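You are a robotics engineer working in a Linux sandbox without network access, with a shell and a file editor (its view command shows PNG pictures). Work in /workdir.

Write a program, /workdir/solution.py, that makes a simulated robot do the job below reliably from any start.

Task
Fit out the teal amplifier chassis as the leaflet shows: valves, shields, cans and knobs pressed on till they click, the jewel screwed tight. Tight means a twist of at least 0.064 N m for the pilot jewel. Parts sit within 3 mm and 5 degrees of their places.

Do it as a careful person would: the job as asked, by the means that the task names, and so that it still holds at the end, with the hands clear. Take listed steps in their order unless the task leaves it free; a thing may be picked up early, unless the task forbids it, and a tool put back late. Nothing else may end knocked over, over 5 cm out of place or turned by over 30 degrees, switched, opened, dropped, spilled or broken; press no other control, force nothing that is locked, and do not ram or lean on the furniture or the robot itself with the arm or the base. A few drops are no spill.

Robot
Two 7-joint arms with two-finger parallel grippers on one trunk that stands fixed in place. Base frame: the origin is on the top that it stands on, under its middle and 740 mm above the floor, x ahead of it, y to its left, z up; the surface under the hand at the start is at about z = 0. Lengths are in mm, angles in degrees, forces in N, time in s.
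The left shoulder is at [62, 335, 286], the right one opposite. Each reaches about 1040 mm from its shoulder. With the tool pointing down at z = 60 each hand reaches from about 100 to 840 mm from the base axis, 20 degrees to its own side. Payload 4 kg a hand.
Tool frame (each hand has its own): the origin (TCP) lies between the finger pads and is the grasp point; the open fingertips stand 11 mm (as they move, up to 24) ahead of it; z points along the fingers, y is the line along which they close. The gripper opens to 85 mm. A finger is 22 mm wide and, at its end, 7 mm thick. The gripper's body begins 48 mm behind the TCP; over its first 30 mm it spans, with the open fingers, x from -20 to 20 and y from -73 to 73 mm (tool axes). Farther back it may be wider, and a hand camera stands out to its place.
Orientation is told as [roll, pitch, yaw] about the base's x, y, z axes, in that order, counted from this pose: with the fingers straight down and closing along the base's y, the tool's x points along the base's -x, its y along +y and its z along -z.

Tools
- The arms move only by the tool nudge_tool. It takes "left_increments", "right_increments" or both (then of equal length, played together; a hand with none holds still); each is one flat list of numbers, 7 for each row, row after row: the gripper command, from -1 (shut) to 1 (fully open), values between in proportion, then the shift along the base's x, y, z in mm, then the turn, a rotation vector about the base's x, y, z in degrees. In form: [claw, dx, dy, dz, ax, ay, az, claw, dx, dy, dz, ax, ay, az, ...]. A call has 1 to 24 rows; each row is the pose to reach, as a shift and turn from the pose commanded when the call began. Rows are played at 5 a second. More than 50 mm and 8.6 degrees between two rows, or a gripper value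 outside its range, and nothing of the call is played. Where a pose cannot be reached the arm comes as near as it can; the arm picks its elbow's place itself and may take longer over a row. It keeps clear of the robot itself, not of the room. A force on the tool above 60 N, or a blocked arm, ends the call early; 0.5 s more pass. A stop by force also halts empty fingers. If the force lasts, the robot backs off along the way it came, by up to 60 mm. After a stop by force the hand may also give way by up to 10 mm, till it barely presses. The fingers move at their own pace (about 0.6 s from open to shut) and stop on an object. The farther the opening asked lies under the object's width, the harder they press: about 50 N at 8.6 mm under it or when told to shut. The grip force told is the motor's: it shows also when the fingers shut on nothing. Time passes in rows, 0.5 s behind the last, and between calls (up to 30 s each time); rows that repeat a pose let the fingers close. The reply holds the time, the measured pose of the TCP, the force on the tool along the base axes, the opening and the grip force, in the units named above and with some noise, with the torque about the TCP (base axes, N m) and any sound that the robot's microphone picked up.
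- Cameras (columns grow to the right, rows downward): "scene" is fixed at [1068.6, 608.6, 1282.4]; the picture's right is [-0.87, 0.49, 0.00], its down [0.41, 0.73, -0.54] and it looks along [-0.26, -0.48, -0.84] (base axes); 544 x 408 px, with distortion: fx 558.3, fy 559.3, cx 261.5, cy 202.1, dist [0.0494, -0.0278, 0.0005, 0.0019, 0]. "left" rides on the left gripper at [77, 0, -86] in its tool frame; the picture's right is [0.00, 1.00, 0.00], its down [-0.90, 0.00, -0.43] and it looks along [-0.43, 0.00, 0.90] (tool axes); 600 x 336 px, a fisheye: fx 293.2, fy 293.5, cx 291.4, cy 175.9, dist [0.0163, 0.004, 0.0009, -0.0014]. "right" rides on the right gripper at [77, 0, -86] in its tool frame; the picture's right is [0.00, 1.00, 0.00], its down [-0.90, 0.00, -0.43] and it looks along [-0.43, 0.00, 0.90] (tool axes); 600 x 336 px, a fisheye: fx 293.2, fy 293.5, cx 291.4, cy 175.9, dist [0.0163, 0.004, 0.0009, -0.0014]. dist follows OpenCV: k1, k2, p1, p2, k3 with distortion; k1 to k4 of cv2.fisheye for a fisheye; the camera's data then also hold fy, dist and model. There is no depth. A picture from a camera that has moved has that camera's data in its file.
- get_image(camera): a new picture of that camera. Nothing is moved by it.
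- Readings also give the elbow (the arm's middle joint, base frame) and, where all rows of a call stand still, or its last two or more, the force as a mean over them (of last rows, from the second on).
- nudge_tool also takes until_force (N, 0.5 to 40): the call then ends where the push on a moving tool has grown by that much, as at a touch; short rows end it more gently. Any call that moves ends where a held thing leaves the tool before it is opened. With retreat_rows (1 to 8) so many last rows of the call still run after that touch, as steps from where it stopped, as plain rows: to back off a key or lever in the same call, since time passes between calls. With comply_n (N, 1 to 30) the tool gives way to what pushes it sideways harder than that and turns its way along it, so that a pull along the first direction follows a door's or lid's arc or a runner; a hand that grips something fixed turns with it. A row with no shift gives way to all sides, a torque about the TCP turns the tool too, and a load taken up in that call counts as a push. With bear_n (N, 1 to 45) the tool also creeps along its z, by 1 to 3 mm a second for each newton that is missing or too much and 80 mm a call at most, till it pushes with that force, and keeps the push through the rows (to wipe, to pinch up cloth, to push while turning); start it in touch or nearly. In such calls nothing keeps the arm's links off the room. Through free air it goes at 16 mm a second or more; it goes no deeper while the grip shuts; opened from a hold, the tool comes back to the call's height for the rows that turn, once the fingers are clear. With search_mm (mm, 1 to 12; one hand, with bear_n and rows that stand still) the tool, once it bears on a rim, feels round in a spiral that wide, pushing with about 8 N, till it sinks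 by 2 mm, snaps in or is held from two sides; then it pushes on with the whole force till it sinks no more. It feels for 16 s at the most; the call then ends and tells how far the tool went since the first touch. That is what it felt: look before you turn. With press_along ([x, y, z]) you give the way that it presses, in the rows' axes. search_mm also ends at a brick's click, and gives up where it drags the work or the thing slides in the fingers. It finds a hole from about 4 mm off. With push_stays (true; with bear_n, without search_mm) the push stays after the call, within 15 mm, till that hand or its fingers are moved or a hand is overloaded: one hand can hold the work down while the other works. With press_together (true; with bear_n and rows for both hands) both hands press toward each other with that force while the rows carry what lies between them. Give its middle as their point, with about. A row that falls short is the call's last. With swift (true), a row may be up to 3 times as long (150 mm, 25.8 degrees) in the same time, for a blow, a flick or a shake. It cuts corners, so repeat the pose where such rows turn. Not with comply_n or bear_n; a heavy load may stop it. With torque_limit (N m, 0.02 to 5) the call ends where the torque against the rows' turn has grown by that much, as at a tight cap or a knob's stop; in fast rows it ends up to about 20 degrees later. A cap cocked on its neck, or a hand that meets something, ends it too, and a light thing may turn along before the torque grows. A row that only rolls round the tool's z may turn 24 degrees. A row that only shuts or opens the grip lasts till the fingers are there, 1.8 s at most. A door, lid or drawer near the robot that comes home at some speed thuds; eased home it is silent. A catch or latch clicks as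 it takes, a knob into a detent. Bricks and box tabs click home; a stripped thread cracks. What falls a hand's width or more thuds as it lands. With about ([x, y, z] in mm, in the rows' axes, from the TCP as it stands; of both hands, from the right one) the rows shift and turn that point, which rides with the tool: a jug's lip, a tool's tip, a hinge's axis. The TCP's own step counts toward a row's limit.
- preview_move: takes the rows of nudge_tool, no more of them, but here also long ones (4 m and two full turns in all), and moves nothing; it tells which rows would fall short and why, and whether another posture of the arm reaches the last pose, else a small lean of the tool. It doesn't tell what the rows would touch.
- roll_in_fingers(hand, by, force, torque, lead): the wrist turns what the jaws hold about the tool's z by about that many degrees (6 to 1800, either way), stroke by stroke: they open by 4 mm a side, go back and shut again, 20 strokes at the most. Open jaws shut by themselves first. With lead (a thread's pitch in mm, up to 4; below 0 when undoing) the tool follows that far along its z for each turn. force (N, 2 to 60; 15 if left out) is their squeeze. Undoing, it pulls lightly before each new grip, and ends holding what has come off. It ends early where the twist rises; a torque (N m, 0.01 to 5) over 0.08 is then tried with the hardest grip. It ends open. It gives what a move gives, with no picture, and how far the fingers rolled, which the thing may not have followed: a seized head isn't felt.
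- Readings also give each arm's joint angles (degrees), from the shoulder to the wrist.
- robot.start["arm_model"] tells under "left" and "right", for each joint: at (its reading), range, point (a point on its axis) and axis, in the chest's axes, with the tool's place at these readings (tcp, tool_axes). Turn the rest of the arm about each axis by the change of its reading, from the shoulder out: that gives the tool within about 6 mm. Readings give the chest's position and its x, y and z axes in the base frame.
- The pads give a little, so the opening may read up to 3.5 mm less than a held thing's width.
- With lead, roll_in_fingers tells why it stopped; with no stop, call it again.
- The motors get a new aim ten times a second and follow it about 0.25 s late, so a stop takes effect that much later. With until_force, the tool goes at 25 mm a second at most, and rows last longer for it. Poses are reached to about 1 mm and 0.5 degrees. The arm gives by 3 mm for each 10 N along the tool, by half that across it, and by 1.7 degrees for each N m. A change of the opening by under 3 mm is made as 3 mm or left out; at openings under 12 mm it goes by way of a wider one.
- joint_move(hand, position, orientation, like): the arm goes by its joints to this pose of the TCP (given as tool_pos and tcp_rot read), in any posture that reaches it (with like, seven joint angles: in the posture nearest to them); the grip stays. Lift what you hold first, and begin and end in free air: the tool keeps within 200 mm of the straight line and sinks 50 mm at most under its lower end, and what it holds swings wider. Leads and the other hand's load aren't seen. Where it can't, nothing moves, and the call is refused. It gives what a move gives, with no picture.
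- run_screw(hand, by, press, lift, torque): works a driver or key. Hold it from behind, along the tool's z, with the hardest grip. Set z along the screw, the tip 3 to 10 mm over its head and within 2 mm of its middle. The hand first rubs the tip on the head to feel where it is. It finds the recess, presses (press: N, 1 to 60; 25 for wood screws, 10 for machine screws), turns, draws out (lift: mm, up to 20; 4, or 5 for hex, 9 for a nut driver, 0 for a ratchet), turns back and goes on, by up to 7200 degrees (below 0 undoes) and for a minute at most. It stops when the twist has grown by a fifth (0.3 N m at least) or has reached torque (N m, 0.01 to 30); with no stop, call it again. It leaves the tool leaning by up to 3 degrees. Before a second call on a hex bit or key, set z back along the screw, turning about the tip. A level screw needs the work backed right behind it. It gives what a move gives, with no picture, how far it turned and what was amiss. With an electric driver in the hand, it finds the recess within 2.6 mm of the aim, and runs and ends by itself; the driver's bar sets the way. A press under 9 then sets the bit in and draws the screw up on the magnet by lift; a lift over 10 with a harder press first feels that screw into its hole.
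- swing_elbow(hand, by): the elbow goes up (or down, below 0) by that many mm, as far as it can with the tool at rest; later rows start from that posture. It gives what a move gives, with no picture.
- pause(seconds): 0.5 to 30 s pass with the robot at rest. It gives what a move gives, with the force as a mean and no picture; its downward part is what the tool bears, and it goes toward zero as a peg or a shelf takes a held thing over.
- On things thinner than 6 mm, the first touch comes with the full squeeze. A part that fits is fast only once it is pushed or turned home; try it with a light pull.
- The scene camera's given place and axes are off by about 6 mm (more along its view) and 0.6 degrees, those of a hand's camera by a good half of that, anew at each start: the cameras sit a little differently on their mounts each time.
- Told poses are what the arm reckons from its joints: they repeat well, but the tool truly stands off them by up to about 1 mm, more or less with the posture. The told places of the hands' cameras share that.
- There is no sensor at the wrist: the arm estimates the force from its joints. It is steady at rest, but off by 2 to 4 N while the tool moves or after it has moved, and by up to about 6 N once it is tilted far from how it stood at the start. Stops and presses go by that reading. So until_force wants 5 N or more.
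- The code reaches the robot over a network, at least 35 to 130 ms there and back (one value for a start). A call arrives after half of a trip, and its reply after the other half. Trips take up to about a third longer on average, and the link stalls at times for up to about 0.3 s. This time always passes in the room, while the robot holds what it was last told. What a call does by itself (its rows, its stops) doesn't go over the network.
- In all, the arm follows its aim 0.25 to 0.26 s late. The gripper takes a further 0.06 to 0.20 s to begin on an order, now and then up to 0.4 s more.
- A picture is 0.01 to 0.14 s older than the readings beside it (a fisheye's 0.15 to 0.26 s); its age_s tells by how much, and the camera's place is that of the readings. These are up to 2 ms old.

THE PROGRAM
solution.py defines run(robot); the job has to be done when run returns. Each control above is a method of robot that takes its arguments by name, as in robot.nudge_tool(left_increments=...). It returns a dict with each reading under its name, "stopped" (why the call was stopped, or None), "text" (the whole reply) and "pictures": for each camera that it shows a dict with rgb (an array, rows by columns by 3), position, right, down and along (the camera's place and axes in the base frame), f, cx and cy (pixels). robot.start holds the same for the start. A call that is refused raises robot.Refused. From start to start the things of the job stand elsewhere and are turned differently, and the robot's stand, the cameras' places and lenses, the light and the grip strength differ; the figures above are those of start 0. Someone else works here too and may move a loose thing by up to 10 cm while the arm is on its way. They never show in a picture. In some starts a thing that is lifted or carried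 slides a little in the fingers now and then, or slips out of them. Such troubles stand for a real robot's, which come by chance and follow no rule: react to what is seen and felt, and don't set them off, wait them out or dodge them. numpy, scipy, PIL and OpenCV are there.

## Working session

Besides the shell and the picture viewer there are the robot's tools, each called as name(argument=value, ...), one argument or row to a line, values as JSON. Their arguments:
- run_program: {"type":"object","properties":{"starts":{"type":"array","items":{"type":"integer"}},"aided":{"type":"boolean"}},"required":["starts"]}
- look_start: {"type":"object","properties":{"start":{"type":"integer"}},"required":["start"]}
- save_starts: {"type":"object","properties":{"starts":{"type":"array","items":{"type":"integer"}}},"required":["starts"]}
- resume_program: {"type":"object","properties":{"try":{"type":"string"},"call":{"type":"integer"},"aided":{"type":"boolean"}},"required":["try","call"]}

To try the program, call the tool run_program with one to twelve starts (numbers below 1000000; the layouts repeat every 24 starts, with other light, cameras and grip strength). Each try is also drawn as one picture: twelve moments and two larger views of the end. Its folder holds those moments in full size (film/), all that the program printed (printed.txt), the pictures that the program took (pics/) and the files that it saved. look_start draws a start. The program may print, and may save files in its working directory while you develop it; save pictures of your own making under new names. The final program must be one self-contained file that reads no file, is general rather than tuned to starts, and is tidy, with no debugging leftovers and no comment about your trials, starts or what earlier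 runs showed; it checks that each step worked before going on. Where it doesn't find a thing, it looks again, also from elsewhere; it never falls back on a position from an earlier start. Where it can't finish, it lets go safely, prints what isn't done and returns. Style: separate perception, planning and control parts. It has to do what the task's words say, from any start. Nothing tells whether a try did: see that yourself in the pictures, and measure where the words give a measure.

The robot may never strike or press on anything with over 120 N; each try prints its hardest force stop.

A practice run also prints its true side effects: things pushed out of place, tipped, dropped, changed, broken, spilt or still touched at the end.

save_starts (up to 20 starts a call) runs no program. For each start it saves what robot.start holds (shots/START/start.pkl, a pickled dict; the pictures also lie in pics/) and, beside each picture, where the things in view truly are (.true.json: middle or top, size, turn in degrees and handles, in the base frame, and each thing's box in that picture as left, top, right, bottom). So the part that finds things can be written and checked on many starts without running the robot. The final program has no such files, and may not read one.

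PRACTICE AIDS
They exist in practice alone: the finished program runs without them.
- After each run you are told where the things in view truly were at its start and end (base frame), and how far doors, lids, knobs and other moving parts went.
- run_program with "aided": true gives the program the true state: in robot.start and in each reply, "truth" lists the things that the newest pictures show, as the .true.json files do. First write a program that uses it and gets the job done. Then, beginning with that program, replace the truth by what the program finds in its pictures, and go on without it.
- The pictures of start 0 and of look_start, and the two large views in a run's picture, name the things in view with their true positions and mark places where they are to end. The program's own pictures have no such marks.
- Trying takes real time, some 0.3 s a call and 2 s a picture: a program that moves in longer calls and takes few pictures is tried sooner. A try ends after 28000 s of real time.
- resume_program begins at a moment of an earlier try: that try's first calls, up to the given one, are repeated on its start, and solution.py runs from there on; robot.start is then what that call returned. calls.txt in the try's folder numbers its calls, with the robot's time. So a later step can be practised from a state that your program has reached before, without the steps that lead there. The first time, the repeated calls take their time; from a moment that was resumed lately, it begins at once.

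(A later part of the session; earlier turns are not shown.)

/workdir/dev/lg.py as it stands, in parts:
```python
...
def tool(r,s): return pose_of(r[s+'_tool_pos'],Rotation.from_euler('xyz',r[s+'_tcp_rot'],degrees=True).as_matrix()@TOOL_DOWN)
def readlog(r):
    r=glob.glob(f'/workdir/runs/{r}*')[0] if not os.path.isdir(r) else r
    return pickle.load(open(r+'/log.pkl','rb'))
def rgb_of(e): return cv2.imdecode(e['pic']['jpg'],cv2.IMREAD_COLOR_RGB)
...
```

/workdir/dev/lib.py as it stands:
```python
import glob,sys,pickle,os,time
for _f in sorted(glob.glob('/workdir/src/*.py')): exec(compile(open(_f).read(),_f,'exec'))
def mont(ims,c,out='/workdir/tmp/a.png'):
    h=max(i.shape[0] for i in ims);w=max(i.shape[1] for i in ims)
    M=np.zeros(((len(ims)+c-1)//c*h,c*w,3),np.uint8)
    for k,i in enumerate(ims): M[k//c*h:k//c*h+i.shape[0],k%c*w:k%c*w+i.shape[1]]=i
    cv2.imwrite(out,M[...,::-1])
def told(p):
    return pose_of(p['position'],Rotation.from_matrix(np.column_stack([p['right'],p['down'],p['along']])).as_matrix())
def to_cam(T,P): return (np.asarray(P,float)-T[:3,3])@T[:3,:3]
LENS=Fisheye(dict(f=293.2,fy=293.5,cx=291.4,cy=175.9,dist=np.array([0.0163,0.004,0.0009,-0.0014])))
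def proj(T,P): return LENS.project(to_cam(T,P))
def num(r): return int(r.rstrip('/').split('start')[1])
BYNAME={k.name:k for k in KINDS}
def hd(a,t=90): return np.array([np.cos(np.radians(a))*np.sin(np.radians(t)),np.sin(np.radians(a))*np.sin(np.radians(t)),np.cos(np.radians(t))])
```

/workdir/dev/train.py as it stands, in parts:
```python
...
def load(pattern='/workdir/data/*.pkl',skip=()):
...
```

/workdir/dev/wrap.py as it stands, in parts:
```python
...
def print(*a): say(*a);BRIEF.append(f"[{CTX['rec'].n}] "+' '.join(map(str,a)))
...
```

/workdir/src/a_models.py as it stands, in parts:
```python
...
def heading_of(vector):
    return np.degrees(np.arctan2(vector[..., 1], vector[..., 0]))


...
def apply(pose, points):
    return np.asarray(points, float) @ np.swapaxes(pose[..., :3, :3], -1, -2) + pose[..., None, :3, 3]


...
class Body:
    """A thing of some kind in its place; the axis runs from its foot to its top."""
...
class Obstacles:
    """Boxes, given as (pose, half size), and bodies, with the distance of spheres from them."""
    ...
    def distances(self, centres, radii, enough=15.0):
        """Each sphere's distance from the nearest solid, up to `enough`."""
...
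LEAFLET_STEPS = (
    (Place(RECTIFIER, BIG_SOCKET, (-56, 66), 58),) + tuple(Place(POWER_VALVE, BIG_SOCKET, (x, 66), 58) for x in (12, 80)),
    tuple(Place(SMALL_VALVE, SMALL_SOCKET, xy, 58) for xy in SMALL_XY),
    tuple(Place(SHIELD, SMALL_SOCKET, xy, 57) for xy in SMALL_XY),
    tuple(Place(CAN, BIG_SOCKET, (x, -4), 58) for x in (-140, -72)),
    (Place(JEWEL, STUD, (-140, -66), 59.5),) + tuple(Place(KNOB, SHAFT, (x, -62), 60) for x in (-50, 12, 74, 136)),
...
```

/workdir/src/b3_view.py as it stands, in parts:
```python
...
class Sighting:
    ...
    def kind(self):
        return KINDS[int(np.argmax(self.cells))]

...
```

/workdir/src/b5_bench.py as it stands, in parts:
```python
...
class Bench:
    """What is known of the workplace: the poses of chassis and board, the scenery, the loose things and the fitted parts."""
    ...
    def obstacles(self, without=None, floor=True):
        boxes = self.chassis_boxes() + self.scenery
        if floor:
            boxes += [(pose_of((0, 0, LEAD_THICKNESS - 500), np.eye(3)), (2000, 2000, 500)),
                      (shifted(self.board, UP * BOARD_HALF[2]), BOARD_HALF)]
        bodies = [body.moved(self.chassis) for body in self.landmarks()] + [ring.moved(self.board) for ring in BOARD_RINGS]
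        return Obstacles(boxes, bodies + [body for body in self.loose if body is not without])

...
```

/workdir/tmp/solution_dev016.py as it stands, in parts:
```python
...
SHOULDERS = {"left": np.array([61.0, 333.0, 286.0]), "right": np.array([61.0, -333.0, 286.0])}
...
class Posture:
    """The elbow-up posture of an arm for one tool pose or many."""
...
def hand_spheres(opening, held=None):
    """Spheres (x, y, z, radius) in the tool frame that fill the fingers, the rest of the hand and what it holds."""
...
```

```bash
cd /workdir; pkill top; grep -A5 "PID USER" tmp/top.txt | cut -c1-130 | sed -n '8,30p'; grep -v -E "^\s|Traceback" runs/026_start26/trace.txt | cut -c1-230; grep -v -E "^\s|Traceback" runs/026_start29/trace.txt | cut -c1-230 | tail -32
```

```text
  PID USER      PR  NI    VIRT    RES    SHR S  %CPU  %MEM     TIME+ COMMAND
29112 agent     20   0  424008 101556  52900 S   0.6   2.5   0:00.36 python3.13
29120 agent     20   0  424008 101664  53000 S   0.6   2.5   0:00.35 python3.13
  439 root      20   0   31176  25576   5652 S   0.4   0.6   1:55.70 python3.13
    1 root      10 -10   67684  15196   9916 S   0.3   0.4   1:15.60 process_api
28729 root      20   0       0      0      0 I   0.1   0.0   0:01.32 kdamond.0
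--
  PID USER      PR  NI    VIRT    RES    SHR S  %CPU  %MEM     TIME+ COMMAND
29112 agent     20   0  643720 254272  59328 S   6.4   6.2   0:04.20 python3.13
29120 agent     20   0  644100 254884  59564 S   5.4   6.2   0:03.58 python3.13
  439 root      20   0   31176  25576   5652 S   0.4   0.6   1:55.96 python3.13
    1 root      10 -10   68492  15876   9916 S   0.4   0.4   1:15.82 process_api
28729 root      20   0       0      0      0 I   0.2   0.0   0:01.46 kdamond.0
--
  PID USER      PR  NI    VIRT    RES    SHR S  %CPU  %MEM     TIME+ COMMAND
29120 agent     20   0  751300 330260  60820 S  19.9   8.1   0:15.51 python3.13
29112 agent     20   0  754312 332520  60476 S  19.4   8.1   0:15.83 python3.13
  439 root      20   0   31176  25576   5652 S   0.5   0.6   1:56.27 python3.13
    1 root      10 -10   67884  15296   9916 S   0.4   0.4   1:16.07 process_api
28729 root      20   0       0      0      0 I   0.3   0.0   0:01.64 kdamond.0
--
  PID USER      PR  NI    VIRT    RES    SHR S  %CPU  %MEM     TIME+ COMMAND
29112 agent     20   0  822300 400448  60508 R   3.7   9.8   0:18.08 python3.13
[56 t113]   survey 16 0
[85 t186] chassis [686.9, 79.5] 178.4 6 ['cap', 'cap', 'con', 'con', 'con', 'con', 'pil', 'pow', 'pow', 'rec', 'sma', 'sma', 'sma', 'tes', 'tes', 'tes', 'tes', 'tes', 'tes', 'tes', 'tes', 'val', 'val', 'val']
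[92 t213] PICK left rectifier valve [475.0, -107.0, 16.0] err [0.8, 0.6, 0.0] tilt 90/91 sure 3.5 lean 33 grip 60 merit 5.2 -> SEAT
[102 t231]   held err [-0.5, 0.6, 1.4] tilt 0/2 | seen
[104 t234]   held err [-0.0, -0.3, 1.0] tilt 0/2 | seen foot moved [-1.5, 0.0, -1.0] 0 ev 20
[118 t250]   pushes 3 [-56.4,66.0,64.1]@16/4 [-56.6,66.0,59.6]@18/2S [-56.6,66.0,59.6]@18/2S
[130 t281] PICK left power valve [553.0, 263.0, 30.0] err [0.3, 1.3, 0.5] tilt 90/91 sure 3.7 lean 45 grip 45 merit 11.5 -> SEAT
[140 t299]   held err [-0.1, 0.5, 0.6] tilt 0/1 | seen
[143 t304]   held err [-0.0, 0.1, 0.6] tilt 0/1 | seen
[154 t316]   pushes 3 [10.8,66.8,63.6]@15/3 [11.0,66.6,58.6]@18/5S [11.0,66.6,58.6]@18/5S
[165 t341] PICK right power valve [754.0, -367.0, 18.0] err [-1.1, 0.7, 0.5] tilt 90/91 sure 3.5 lean 15 grip 105 merit 7.1 -> ('LIE', [600.0, -104.0, 30.0])
[177 t364]   held err [0.7, -0.2, 0.3] tilt 90/91 | seen foot moved [0.1, 0.0, -0.0] 0 ev 65
[191 t394] PICK left power valve [599.0, -103.0, 31.0] err [0.0, 0.2, 0.5] tilt 90/91 sure 3.6 lean 30 grip 60 merit 11.3 -> SEAT
[203 t417]   held err [3.1, 9.3, 23.4] tilt 0/1 | seen
[205 t419]   held err [0.7, -0.6, -0.1] tilt 0/1 | seen foot moved [0.5, -0.0, -1.1] 1 ev 64
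[216 t431]   pushes 3 [79.1,67.1,62.5]@15/2 [79.6,67.5,57.6]@17/3S [79.6,67.5,57.6]@17/3S
[224 t444] PICK left small valve [605.0, 262.0, 22.0] err [-0.8, 2.1, -0.0] tilt 90/90 sure 3.6 lean 45 grip 45 merit 9.0 -> SEAT
[235 t464]   held err [0.3, -0.2, 2.7] tilt 0/1 | seen
[237 t467]   held err [0.7, -0.5, 1.9] tilt 0/1 | seen foot moved [0.4, -0.0, 0.3] 0 ev 24
[304 t540]   pushes 10 [-0.5,2.8,63.5]@14/3 [-0.5,2.7,63.7]@16/4 [-0.5,2.3,63.7]@15/3 .. [-1.7,-0.5,67.1]@15/3 [-0.5,2.2,63.7]@16/2 [-0.9,3.1,60.0]@16/3S [-0.9,3.1,60.0]@16/3S
[312 t555] PICK left small valve [542.0, 397.0, 22.0] err [0.3, 1.0, 0.0] tilt 90/90 sure 3.6 lean 45 grip 45 merit 8.6 -> SEAT
[323 t579]   held err [0.4, -0.7, -0.5] tilt 0/1 | seen foot moved [-0.5, 0.0, 0.5] 1 ev 27
[325 t582]   held err [0.2, 0.0, -0.4] tilt 0/0 | seen foot moved [-0.9, -0.0, -0.4] 1 ev 30
[334 t592]   pushes 3 [61.5,2.9,57.8]@12/1S [61.5,2.9,57.8]@12/1S [61.5,2.9,57.8]@12/1S
[354 t628] PICK left small valve [676.0, 452.0, 10.0] err [1.3, 1.3, 0.0] tilt 90/90 sure 3.4 lean 0 grip 90 merit 0.8 -> ('LIE', [720.0, 406.0, 22.0])
[366 t655]   held err [0.1, -0.5, 0.3] tilt 90/90 | seen foot moved [-0.0, 0.0, -0.0] 0 ev 68
[377 t674] PICK left small valve [722.0, 407.0, 22.0] err [0.6, 1.3, -0.0] tilt 90/90 sure 3.7 lean 0 grip 90 merit 5.5 -> ('LIE', [750.0, 256.0, 22.0])
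[386 t687]   held err [-0.1, -0.8, -0.1] tilt 90/90 | seen foot moved [-1.4, 0.0, -0.1] 0 ev 53
[397 t705] PICK left small valve [750.0, 258.0, 22.0] err [0.4, 0.6, 0.0] tilt 90/90 sure 3.6 lean 30 grip 60 merit 9.1 -> SEAT
[410 t731]   held err [-0.4, -0.0, 0.4] tilt 0/0 | seen foot moved [0.9, 0.0, -0.3] 0 ev 46
[412 t734]   held err [-0.0, -0.3, 0.6] tilt 0/0 | seen
[421 t745]   pushes 3 [123.4,2.5,62.3]@15/3 [123.7,2.7,58.8]@14/2S [123.7,2.7,58.8]@14/2S
[449 t818] PICK left valve shield [547.0, 497.0, 13.0] err [0.9, 0.8, 0.5] tilt 90/90 sure 2.5 lean 30 grip 60 merit 8.5 -> SEAT
[461 t846]   held err [-0.1, 1.4, 0.7] tilt 0/1 | seen
[463 t848]   held err [0.1, 0.4, 1.4] tilt 0/1 | seen
[474 t862]   pushes 2 [-1.3,2.4,58.6]@14/4 [-1.0,2.8,57.3]@23/6S
[497 t915] PICK left valve shield [797.0, 429.0, 25.0] err [1.0, 0.7, 0.5] tilt 90/90 sure 3.1 lean 15 grip 105 merit 5.1 -> ('LIE', [750.0, 256.0, 26.0])
[508 t942]   held err [-0.0, 1.0, 0.6] tilt 90/90 | seen foot moved [-0.8, -0.0, -0.4] 0 ev 32
[519 t962] PICK left valve shield [754.0, 257.0, 25.0] err [-0.2, -0.2, 0.5] tilt 90/90 sure 3.5 lean 30 grip 60 merit 10.9 -> SEAT
[531 t988]   held err [-0.1, 0.6, 0.6] tilt 0/0 | seen
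[533 t990]   held err [0.3, 0.3, 0.6] tilt 0/0 | seen foot moved [-1.1, 0.0, 0.7] 1 ev 26
[557 t1018]   pushes 4 [61.8,2.3,65.1]@14/5 [62.2,2.6,65.3]@14/4 [60.8,2.4,58.4]@14/3 [61.2,2.6,57.0]@30/6S
[565 t1040] PICK right control knob [542.0, -344.0, 12.0] err [-1.4, 1.3, -0.0] tilt 90/93 sure 2.0 lean 15 grip 75 merit 1.3 -> ('LIE', [720.0, -284.0, 24.0])
[574 t1057]   held err [2.0, -0.2, 0.1] tilt 90/94 | seen foot moved [0.3, 0.0, 0.1] 0 ev 20
[633 t1169]   survey 16 8
[633 t1169] valve shield: no part is at hand
[633 t1169]   RECOVER [('left', None, 'heard: snap')]
[643 t1199] PICK right valve shield [498.0, -287.0, 13.0] err [-1.9, 0.8, 0.5] tilt 90/90 sure 1.3 lean 15 grip 90 merit 6.6 -> ('LIE', [555.0, -104.0, 26.0])
[652 t1215]   held err [-1.5, -0.6, 0.2] tilt 90/90 | seen foot moved [1.1, -0.0, 0.1] 0 ev 68
[665 t1246] PICK left valve shield [557.0, -99.0, 25.0] err [0.5, 0.7, 0.5] tilt 90/90 sure 1.5 lean 30 grip 60 merit 11.2 -> SEAT
[675 t1263]   held err [0.6, 1.3, -0.2] tilt 0/0 | seen
[677 t1266]   held err [0.6, 0.9, -0.4] tilt 0/0 | seen
[703 t1296]   pushes 4 [124.1,2.1,64.2]@14/3 [124.0,1.6,63.8]@15/4 [122.7,2.5,57.0]@16/4 [123.1,2.8,55.4]@32/6S
[711 t1318] PICK left capacitor can [643.0, -235.0, 28.0] err [0.1, 0.4, -0.2] tilt 90/91 sure 3.7 lean 30 grip 60 merit 7.0 -> SEAT
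[723 t1342]   held err [-1.1, 1.7, 1.1] tilt 1/3 | seen
[725 t1345]   held err [-1.2, 2.2, 0.8] tilt 0/3 | seen
[780 t1406]   pushes 7 [-140.9,-3.8,69.3]@15/4 [-141.3,-3.1,69.4]@15/3 [-141.1,-4.5,69.3]@15/5 [-140.4,-3.0,70.5]@15/3 [-140.0,-5.1,60.9]@14/3 [-141.5,-2.9,60.4]@27/5 [-142.0,-2.1,59.5]@29/3S
[790 t1430] PICK right capacitor can [807.0, -254.0, 28.0] err [-0.4, 0.5, -0.3] tilt 90/91 sure 3.8 lean 15 grip 90 merit 5.8 -> ('LIE', [795.0, -225.0, 28.0])
[800 t1447]   held err [-0.0, -0.2, 0.1] tilt 90/91 | seen foot moved [0.7, 0.0, -0.2] 0 ev 68
[813 t1477] PICK left capacitor can [796.0, -224.0, 28.0] err [0.7, 0.2, -0.2] tilt 90/91 sure 3.6 lean 45 grip 45 merit 9.7 -> SEAT
[817 t1487] capacitor can: something is in the fingers' way
[817 t1487]   RECOVER [('left', 'stopped in row 12 (left hand): the arm was blocked (upper arm on something outside); the commanded pose is now the measured one', 'heard: snap')]
TypeError: 'numpy.bool' object cannot be interpreted as an integer

[819 t1489] cpu 89 calls 819 pics 190
[98 t227] PICK right rectifier valve [541.0, -391.0, 23.0] err [0.8, -1.2, 0.2] tilt 105/107 sure 3.1 lean 45 grip 60 merit 7.3 -> ('UP', [775.0, -172.0, 52.0])
[110 t252]   held err [-0.4, -1.1, 0.5] tilt 0/2 | seen foot moved [0.1, 0.0, 0.2] 0 ev 57
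[122 t273] PICK right rectifier valve [776.0, -172.0, 51.0] err [1.0, -0.3, -0.5] tilt 0/0 sure 2.6 lean 15 grip 15 merit 12.8 -> SEAT
[132 t290]   held err [0.3, -0.0, -0.6] tilt 0/0 | seen foot moved [-0.2, 0.0, 0.4] 0 ev 39
[134 t293]   held err [-0.1, -0.6, -0.7] tilt 0/0 | seen foot moved [-0.6, -0.0, 1.0] 1 ev 27
[147 t308]   pushes 3 [-57.8,66.3,62.4]@15/4 [-57.9,66.5,57.4]@17/4S [-57.9,66.5,57.4]@17/4S
[156 t328] PICK right power valve [525.0, 268.0, 59.0] err [0.4, -1.8, -1.5] tilt 0/0 sure 3.7 lean 30 grip 30 merit 12.5 -> SEAT
[167 t351]   held err [0.1, -0.7, -1.7] tilt 0/0 | seen foot moved [-0.6, 0.0, 0.5] 0 ev 69
[169 t354]   held err [-0.4, -0.9, -1.1] tilt 0/1 | seen foot moved [-0.4, -0.0, 0.8] 0 ev 63
[181 t368]   pushes 3 [11.3,66.1,61.5]@16/6 [10.6,66.5,56.9]@17/3S [10.6,66.5,56.9]@17/3S
[191 t393] PICK right power valve [368.0, -232.0, 19.0] err [1.2, 0.4, 0.5] tilt 90/91 sure 3.8 lean 15 grip 105 merit 5.5 -> ('LIE', [775.0, -97.0, 30.0])
[202 t415]   held err [-0.1, -0.9, 0.5] tilt 90/91 | seen foot moved [-1.2, -0.0, -0.3] 1 ev 64
[215 t445] PICK left power valve [772.0, -99.0, 30.0] err [-1.2, -1.4, 0.5] tilt 90/91 sure 3.4 lean 30 grip 60 merit 9.0 -> SEAT
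[224 t461] power valve: the part slipped out
[224 t461]   RECOVER []
[282 t570]   survey 16 2
[291 t598] PICK left power valve [774.0, -100.0, 30.0] err [-0.3, -2.0, 0.5] tilt 90/91 sure 3.5 lean 30 grip 60 merit 10.8 -> SEAT
[301 t616]   held err [-2.1, -2.0, -1.8] tilt 0/1 | seen
[303 t619]   held err [0.0, -0.7, -0.2] tilt 0/1 | seen
[315 t633]   pushes 3 [79.3,67.7,63.1]@15/4 [79.4,67.7,58.2]@17/5S [79.4,67.7,58.2]@17/5S
[325 t657] PICK left small valve [520.0, 378.0, 22.0] err [1.2, -1.7, 0.0] tilt 90/90 sure 3.6 lean 30 grip 60 merit 8.9 -> SEAT
[336 t683]   held err [-0.7, -0.7, 1.3] tilt 0/0 | seen foot moved [-0.8, -0.0, 0.8] 1 ev 32
[338 t686]   held err [-0.6, -0.3, 1.1] tilt 0/0 | seen foot moved [-0.7, -0.0, 0.6] 1 ev 31
[348 t698]   pushes 3 [-0.6,1.3,62.6]@16/4 [-0.7,1.4,59.1]@16/2S [-0.7,1.4,59.1]@16/2S
[356 t713] PICK left small valve [714.0, 411.0, 10.0] err [0.8, -1.6, 0.0] tilt 90/90 sure 3.5 lean 0 grip 90 merit 5.4 -> ('LIE', [775.0, 158.0, 22.0])
[368 t736]   held err [-0.6, -0.7, -0.5] tilt 90/90 | seen foot moved [-1.4, 0.0, -0.1] 0 ev 57
[379 t759] PICK left small valve [766.0, 152.0, 22.0] err [0.1, -1.7, 0.0] tilt 90/91 sure 3.6 lean 30 grip 60 merit 9.3 -> SEAT
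[384 t771] small valve: something is in the fingers' way
[384 t771]   RECOVER [('left', "stopped in row 11 (left hand): the force on the tool changed by as much as was asked; the commanded pose now lies on the row's line, as far along as the tool got", '')]
TypeError: 'numpy.bool' object cannot be interpreted as an integer

[386 t774] cpu 58 calls 386 pics 115
```

```bash
cd /workdir/dev && python3 lg.py 026_start26 726 752 | cut -c1-200 | sed -E 's/model \[[^]]*\] J \[[^]]*\]//'; python3 lg.py 026_start26 815 817 | cut -c1-260;  python3 lg.py 026_start29 381 384 | cut -c1-260; for d in ../runs/011_start*; do stat -c '%y %n' $d/printed.txt; done | sort | cut -c12-19,36-
```

```text
726 l dab t1346 [818.8, 93.7, 133.0] [0, 60, 120] rows 2 miss [-0.1, 0.0, 0.2] 0.2  F [-2, -1, 3] w 30.2 {'until_force': 8.0} 
727 l dab t1347 [819.1, 93.4, 129.3] [0, 60, 120] rows 3 miss [0.3, -0.3, 0.2] 0.1  F [-1, -2, 3] w 30.2  
728 l dab t1348 [819.1, 93.6, 129.2] [0, 60, 120] rows 3 miss [0.0, 0.2, 3.8] 0.2  F [-2, -1, 7] w 30.2  
729 l dab t1349 [819.1, 93.9, 129.1] [0, 60, 120] rows 3 miss [0.0, 0.3, 3.5] 0.2  F [-4, 0, 11] w 30.2  
730 l dab t1350 [819.3, 94.0, 129.1] [0, 61, 120] rows 3 miss [0.3, 0.1, 2.3] 0.4  F [-5, 0, 12] w 30.2  
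731 l dab t1352 [819.3, 93.9, 129.1] [0, 61, 119] rows 3 miss [0.2, -0.2, 2.0] 0.1  F [-6, 1, 14] w 30.2  
732 l dab t1353 [819.1, 94.0, 129.0] [-1, 61, 119] rows 3 miss [0.2, -0.2, 1.4] 0.3  F [-5, 0, 16] w 30.2  
733 l dab t1354 [819.1, 94.1, 128.9] [-1, 61, 119] rows 3 miss [0.1, 0.0, 1.4] 0.1  F [-5, 1, 18] w 30.2  
734 l dab t1355 [817.9, 93.7, 132.3] [0, 60, 120] rows 2 miss [-1.2, -0.4, -15.2] 1.1  F [-3, -2, 0] w 30.2  
735 l dab t1356 [818.9, 92.9, 133.5] [0, 60, 120] rows 1 miss [0.7, -0.3, 0.3] 0.1  F [-4, -2, -1] w 30.2 {'until_force': 8.0} 
736 l dab t1357 [818.8, 93.2, 129.9] [0, 60, 120] rows 3 miss [-0.1, 0.3, 0.3] 0.1  F [-1, -2, 1] w 30.2  
737 l dab t1358 [819.1, 93.1, 129.2] [0, 60, 120] rows 3 miss [0.3, -0.1, 3.2] 0.2  F [-3, -1, 5] w 30.2  
738 l dab t1359 [819.2, 93.3, 129.1] [0, 60, 120] rows 3 miss [0.1, 0.2, 2.9] 0.5  F [-3, -1, 10] w 30.2  
739 l dab t1360 [819.2, 93.4, 129.1] [0, 61, 120] rows 3 miss [0.0, 0.1, 1.5] 0.1  F [-5, -1, 11] w 30.2  
740 l dab t1361 [819.2, 93.4, 129.1] [0, 61, 120] rows 3 miss [0.0, 0.0, 1.5] 0.1  F [-6, 0, 12] w 30.2  
741 l dab t1362 [819.5, 93.5, 129.0] [0, 61, 119] rows 3 miss [0.3, 0.1, 1.4] 0.4  F [-6, 0, 13] w 30.2  
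742 l dab t1363 [818.8, 93.6, 132.9] [0, 60, 120] rows 2 miss [-0.7, 0.1, -10.9] 0.7  F [-1, -2, 1] w 30.2  
743 l dab t1364 [819.5, 94.5, 133.5] [0, 60, 120] rows 1 miss [0.1, -0.2, 0.2] 0.2  F [-2, -3, 1] w 30.2 {'until_force': 8.0} 
744 l dab t1365 [819.6, 94.7, 129.5] [0, 60, 120] rows 3 miss [0.1, 0.2, -0.1] 0.0  F [-4, -2, 3] w 30.2  
745 l dab t1366 [819.8, 94.7, 129.1] [0, 60, 120] rows 3 miss [0.2, 0.0, 3.5] 0.2  F [-6, -2, 7] w 30.2  
746 l dab t1368 [819.7, 94.8, 129.1] [0, 60, 120] rows 3 miss [0.2, -0.0, 3.0] 0.1  F [-6, -1, 10] w 30.2  
747 l dab t1369 [819.2, 94.8, 128.9] [-1, 61, 119] rows 3 miss [-0.0, -0.2, 2.0] 0.4  F [-5, -1, 11] w 30.2  
748 l dab t1370 [819.3, 95.0, 128.9] [-1, 61, 119] rows 3 miss [0.3, -0.0, 1.8] 0.2  F [-6, -1, 12] w 30.2  
749 l dab t1371 [819.2, 94.9, 128.9] [-1, 61, 119] rows 3 miss [0.3, -0.3, 1.5] 0.2  F [-6, 0, 14] w 30.2  
750 l dab t1372 [818.9, 95.0, 128.8] [-1, 61, 119] rows 3 miss [0.3, -0.3, 1.4] 0.2  F [-5, -1, 14] w 30.2  
751 l dab t1373 [818.8, 95.0, 128.7] [-1, 61, 119] rows 3 miss [0.2, -0.2, 1.4] 0.2  F [-6, 0, 16] w 30.2  
752 l dab t1374 [816.6, 95.5, 132.4] [0, 60, 120] rows 2 miss [-2.2, 0.5, -15.0] 1.3  F [-3, -3, 2] w 30.2  
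815 l travel t1482 [790.8, -215.4, 85.2] [0, 45, 120] rows 16 miss [0.3, -0.7, -0.5] 0.3 model [716, -33, 40, 48] J [24, 80, -31, 26, 4, 38, 38] F [-2, -1, 3] w 53.3  
816 l PIC pick
817 l pick t1487 [788.0, -218.6, 74.5] [-1, 46, 119] rows 12 miss [-2.5, -3.9, 33.8] 1.3 model [716, -35, 37, 52] J [24, 80, -31, 29, 4, 34, 39] F [0, -3, 2] w 53.3 {'until_force': 8.0} stopped in row 12 (left hand): the arm was blocked (upper arm on something
381 l travel t767 [763.9, 155.2, 87.6] [4, -28, -68] rows 24 miss [0.6, 0.1, 0.1] 0.2 model [631, -32, 47, -99] J [4, 57, 0, 62, -31, 47, -99] F [1, -1, -1] w 28.8  
382 l travel t768 [764.2, 155.9, 85.8] [0, -30, -60] rows 4 miss [-0.1, 0.5, -0.4] 0.4 model [631, -34, 47, -103] J [3, 58, -1, 63, -34, 47, -103] F [1, 0, 0] w 28.8  
383 l PIC pick
384 l pick t771 [764.8, 156.5, 53.3] [-1, -30, -60] rows 12 miss [0.5, 1.1, 12.1] 0.6 model [627, -37, 43, -100] J [3, 61, -1, 62, -34, 46, -101] F [6, 2, -1] w 28.3 {'until_force': 8.0} stopped in row 11 (left hand): the force on the tool changed by as much a
08:10:48 ../runs/011_start6/printed.txt
08:10:51 ../runs/011_start3/printed.txt
08:10:58 ../runs/011_start5/printed.txt
08:11:07 ../runs/011_start9/printed.txt
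08:11:09 ../runs/011_start2/printed.txt
08:11:16 ../runs/011_start4/printed.txt
08:11:22 ../runs/011_start7/printed.txt
08:11:25 ../runs/011_start8/printed.txt
08:11:32 ../runs/011_start10/printed.txt
08:11:33 ../runs/011_start11/printed.txt
08:11:37 ../runs/011_start12/printed.txt
```

```bash
cd /workdir/dev && cat >> lg.py <<'E'
def bench_at(D,n):
    e=[e for e in D['log'] if 'pic' in e and e['n']<=n][-1];b=Bench();b.chassis,b.board,b.scenery=e['chassis'],e['board'],e['scenery']
    b.loose=[Body(BYNAME[k],*q) for k,*q in e['loose']];b.fitted=[p for k,xy in e['fitted'] for st in LEAFLET_STEPS for p in st if p.kind.name==k and p.xy==xy];return b
def nearest(D,n,top=4):
    e=D['log'][n-1];s=e['side'];T=tool(e['r'],s);b=bench_at(D,n);sp=hand_spheres(e['r'][s+'_width']);P=apply(T,sp[:,:3]);out=[]
    for so in b.obstacles().solids:
        o=Obstacles();o.solids=[so];d=o.distances(P,sp[:,3],30);k=d.argmin();out.append((round(float(d[k]),1),np.round(so[0][:3,3]).tolist(),so[1].round().tolist(),sp[k].round().tolist(),P[k].round().tolist()))
    for o in sorted(out)[:top]: print(o)
E
python3 - <<'E'
from lg import *
D=readlog('026_start29');nearest(D,384);b=bench_at(D,384);print(b.chassis[:3,3],heading_of(b.chassis[:3,0]),D['log'][383]['r']['truth'][:3])
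D=readlog('026_start26');e=D['log'][816];b=bench_at(D,817);T=tool(e['r'],'left');P=Posture('left',T);print(P.elbow,e['r']['left_elbow'])
for p,h in b.scenery: print(p[:3,3].round(),np.round(h),heading_of(p[:3,0]).round())
pts=SHOULDERS['left']+np.linspace(0,1,11)[:,None]*(np.array(e['r']['left_elbow'])-SHOULDERS['left']);print(Obstacles(b.scenery).distances(pts,0,200).round())
print(pickle.load(open('/workdir/tmp/leaflet.pkl','rb'))[2])
import subprocess
ims=[rgb_of(D['log'][815]),rgb_of(readlog('026_start29')['log'][382])]
for r in('026_start26','026_start29'): ims.append(cv2.resize(cv2.imread(sorted(glob.glob(f'/workdir/runs/{r}/film/*'))[-1])[...,::-1],(600,450)))
mont(ims,2)
E
ls ../runs/026_start26/film
```

```text
(4.9, [764.0, 155.0, 22.0], [10.0, 24.0], [10.0, -15.0, 23.0, 0.0], [753.0, 147.0, 28.0])
(5.0, [666.0, 130.0, 84.0], [32.0, 23.0, 28.0], [0.0, -54.0, -73.0, 8.0], [701.0, 161.0, 117.0])
(15.3, [640.0, 8.0, 6.0], [158.0, 379.0, 6.0], [10.0, 21.0, 23.0, 0.0], [784.0, 165.0, 28.0])
(16.1, [778.0, 132.0, 22.0], [6.0, 4.0], [-10.0, -15.0, 23.0, 0.0], [762.0, 131.0, 39.0])
[602.13129511 -10.54325782   0.        ] -88.4874513286784 [{'name': 'valve amplifier chassis', 'centre': [602.0, -9.0, 62.0], 'size': [370.0, 200.0, 100.0], 'yaw': -88.0, 'tilt': 0, 'foot_top_z': [12.0, 112.0]}, {'name': 'small valve', 'centre': [766.0, 154.0, 22.0], 'size': [20.0, 20.0, 55.0], 'yaw': -150.0, 'tilt': 91, 'foot_top_z': [8.0, 36.0]}, {'name': 'small valve', 'centre': [642.0, 407.0, 10.0], 'size': [20.0, 20.0, 55.0], 'yaw': 101.0, 'tilt': 90, 'foot_top_z': [-2.0, 22.0]}]
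[415.06351622 125.55834882 380.06374347] [441.0, 169.0, 365.9]
[352.  86. 132.] [  6. 211. 148.] 11.0
[ 355. -337.   15.] [115.  83.  22.] 7.0
[ 363. -341.   45.] [109.  75.  22.] 11.0
[ 357. -334.   75.] [104.  66.  22.] 22.0
[ 357. -327.  105.] [83. 58. 22.] 34.0
[ 356. -321.  135.] [65. 39. 22.] 45.0
[188. 149. 112.  80.  63.  59.  73.  98. 128. 160. 193.]
[413.0311509   98.79728921  10.88391358 424.63498084 295.88253643
  27.15179522]
00_0s.png
01_39s.png
02_83s.png
03_168s.png
04_257s.png
05_360s.png
06_500s.png
07_688s.png
08_895s.png
09_1103s.png
10_1291s.png
11_1489s.png
```

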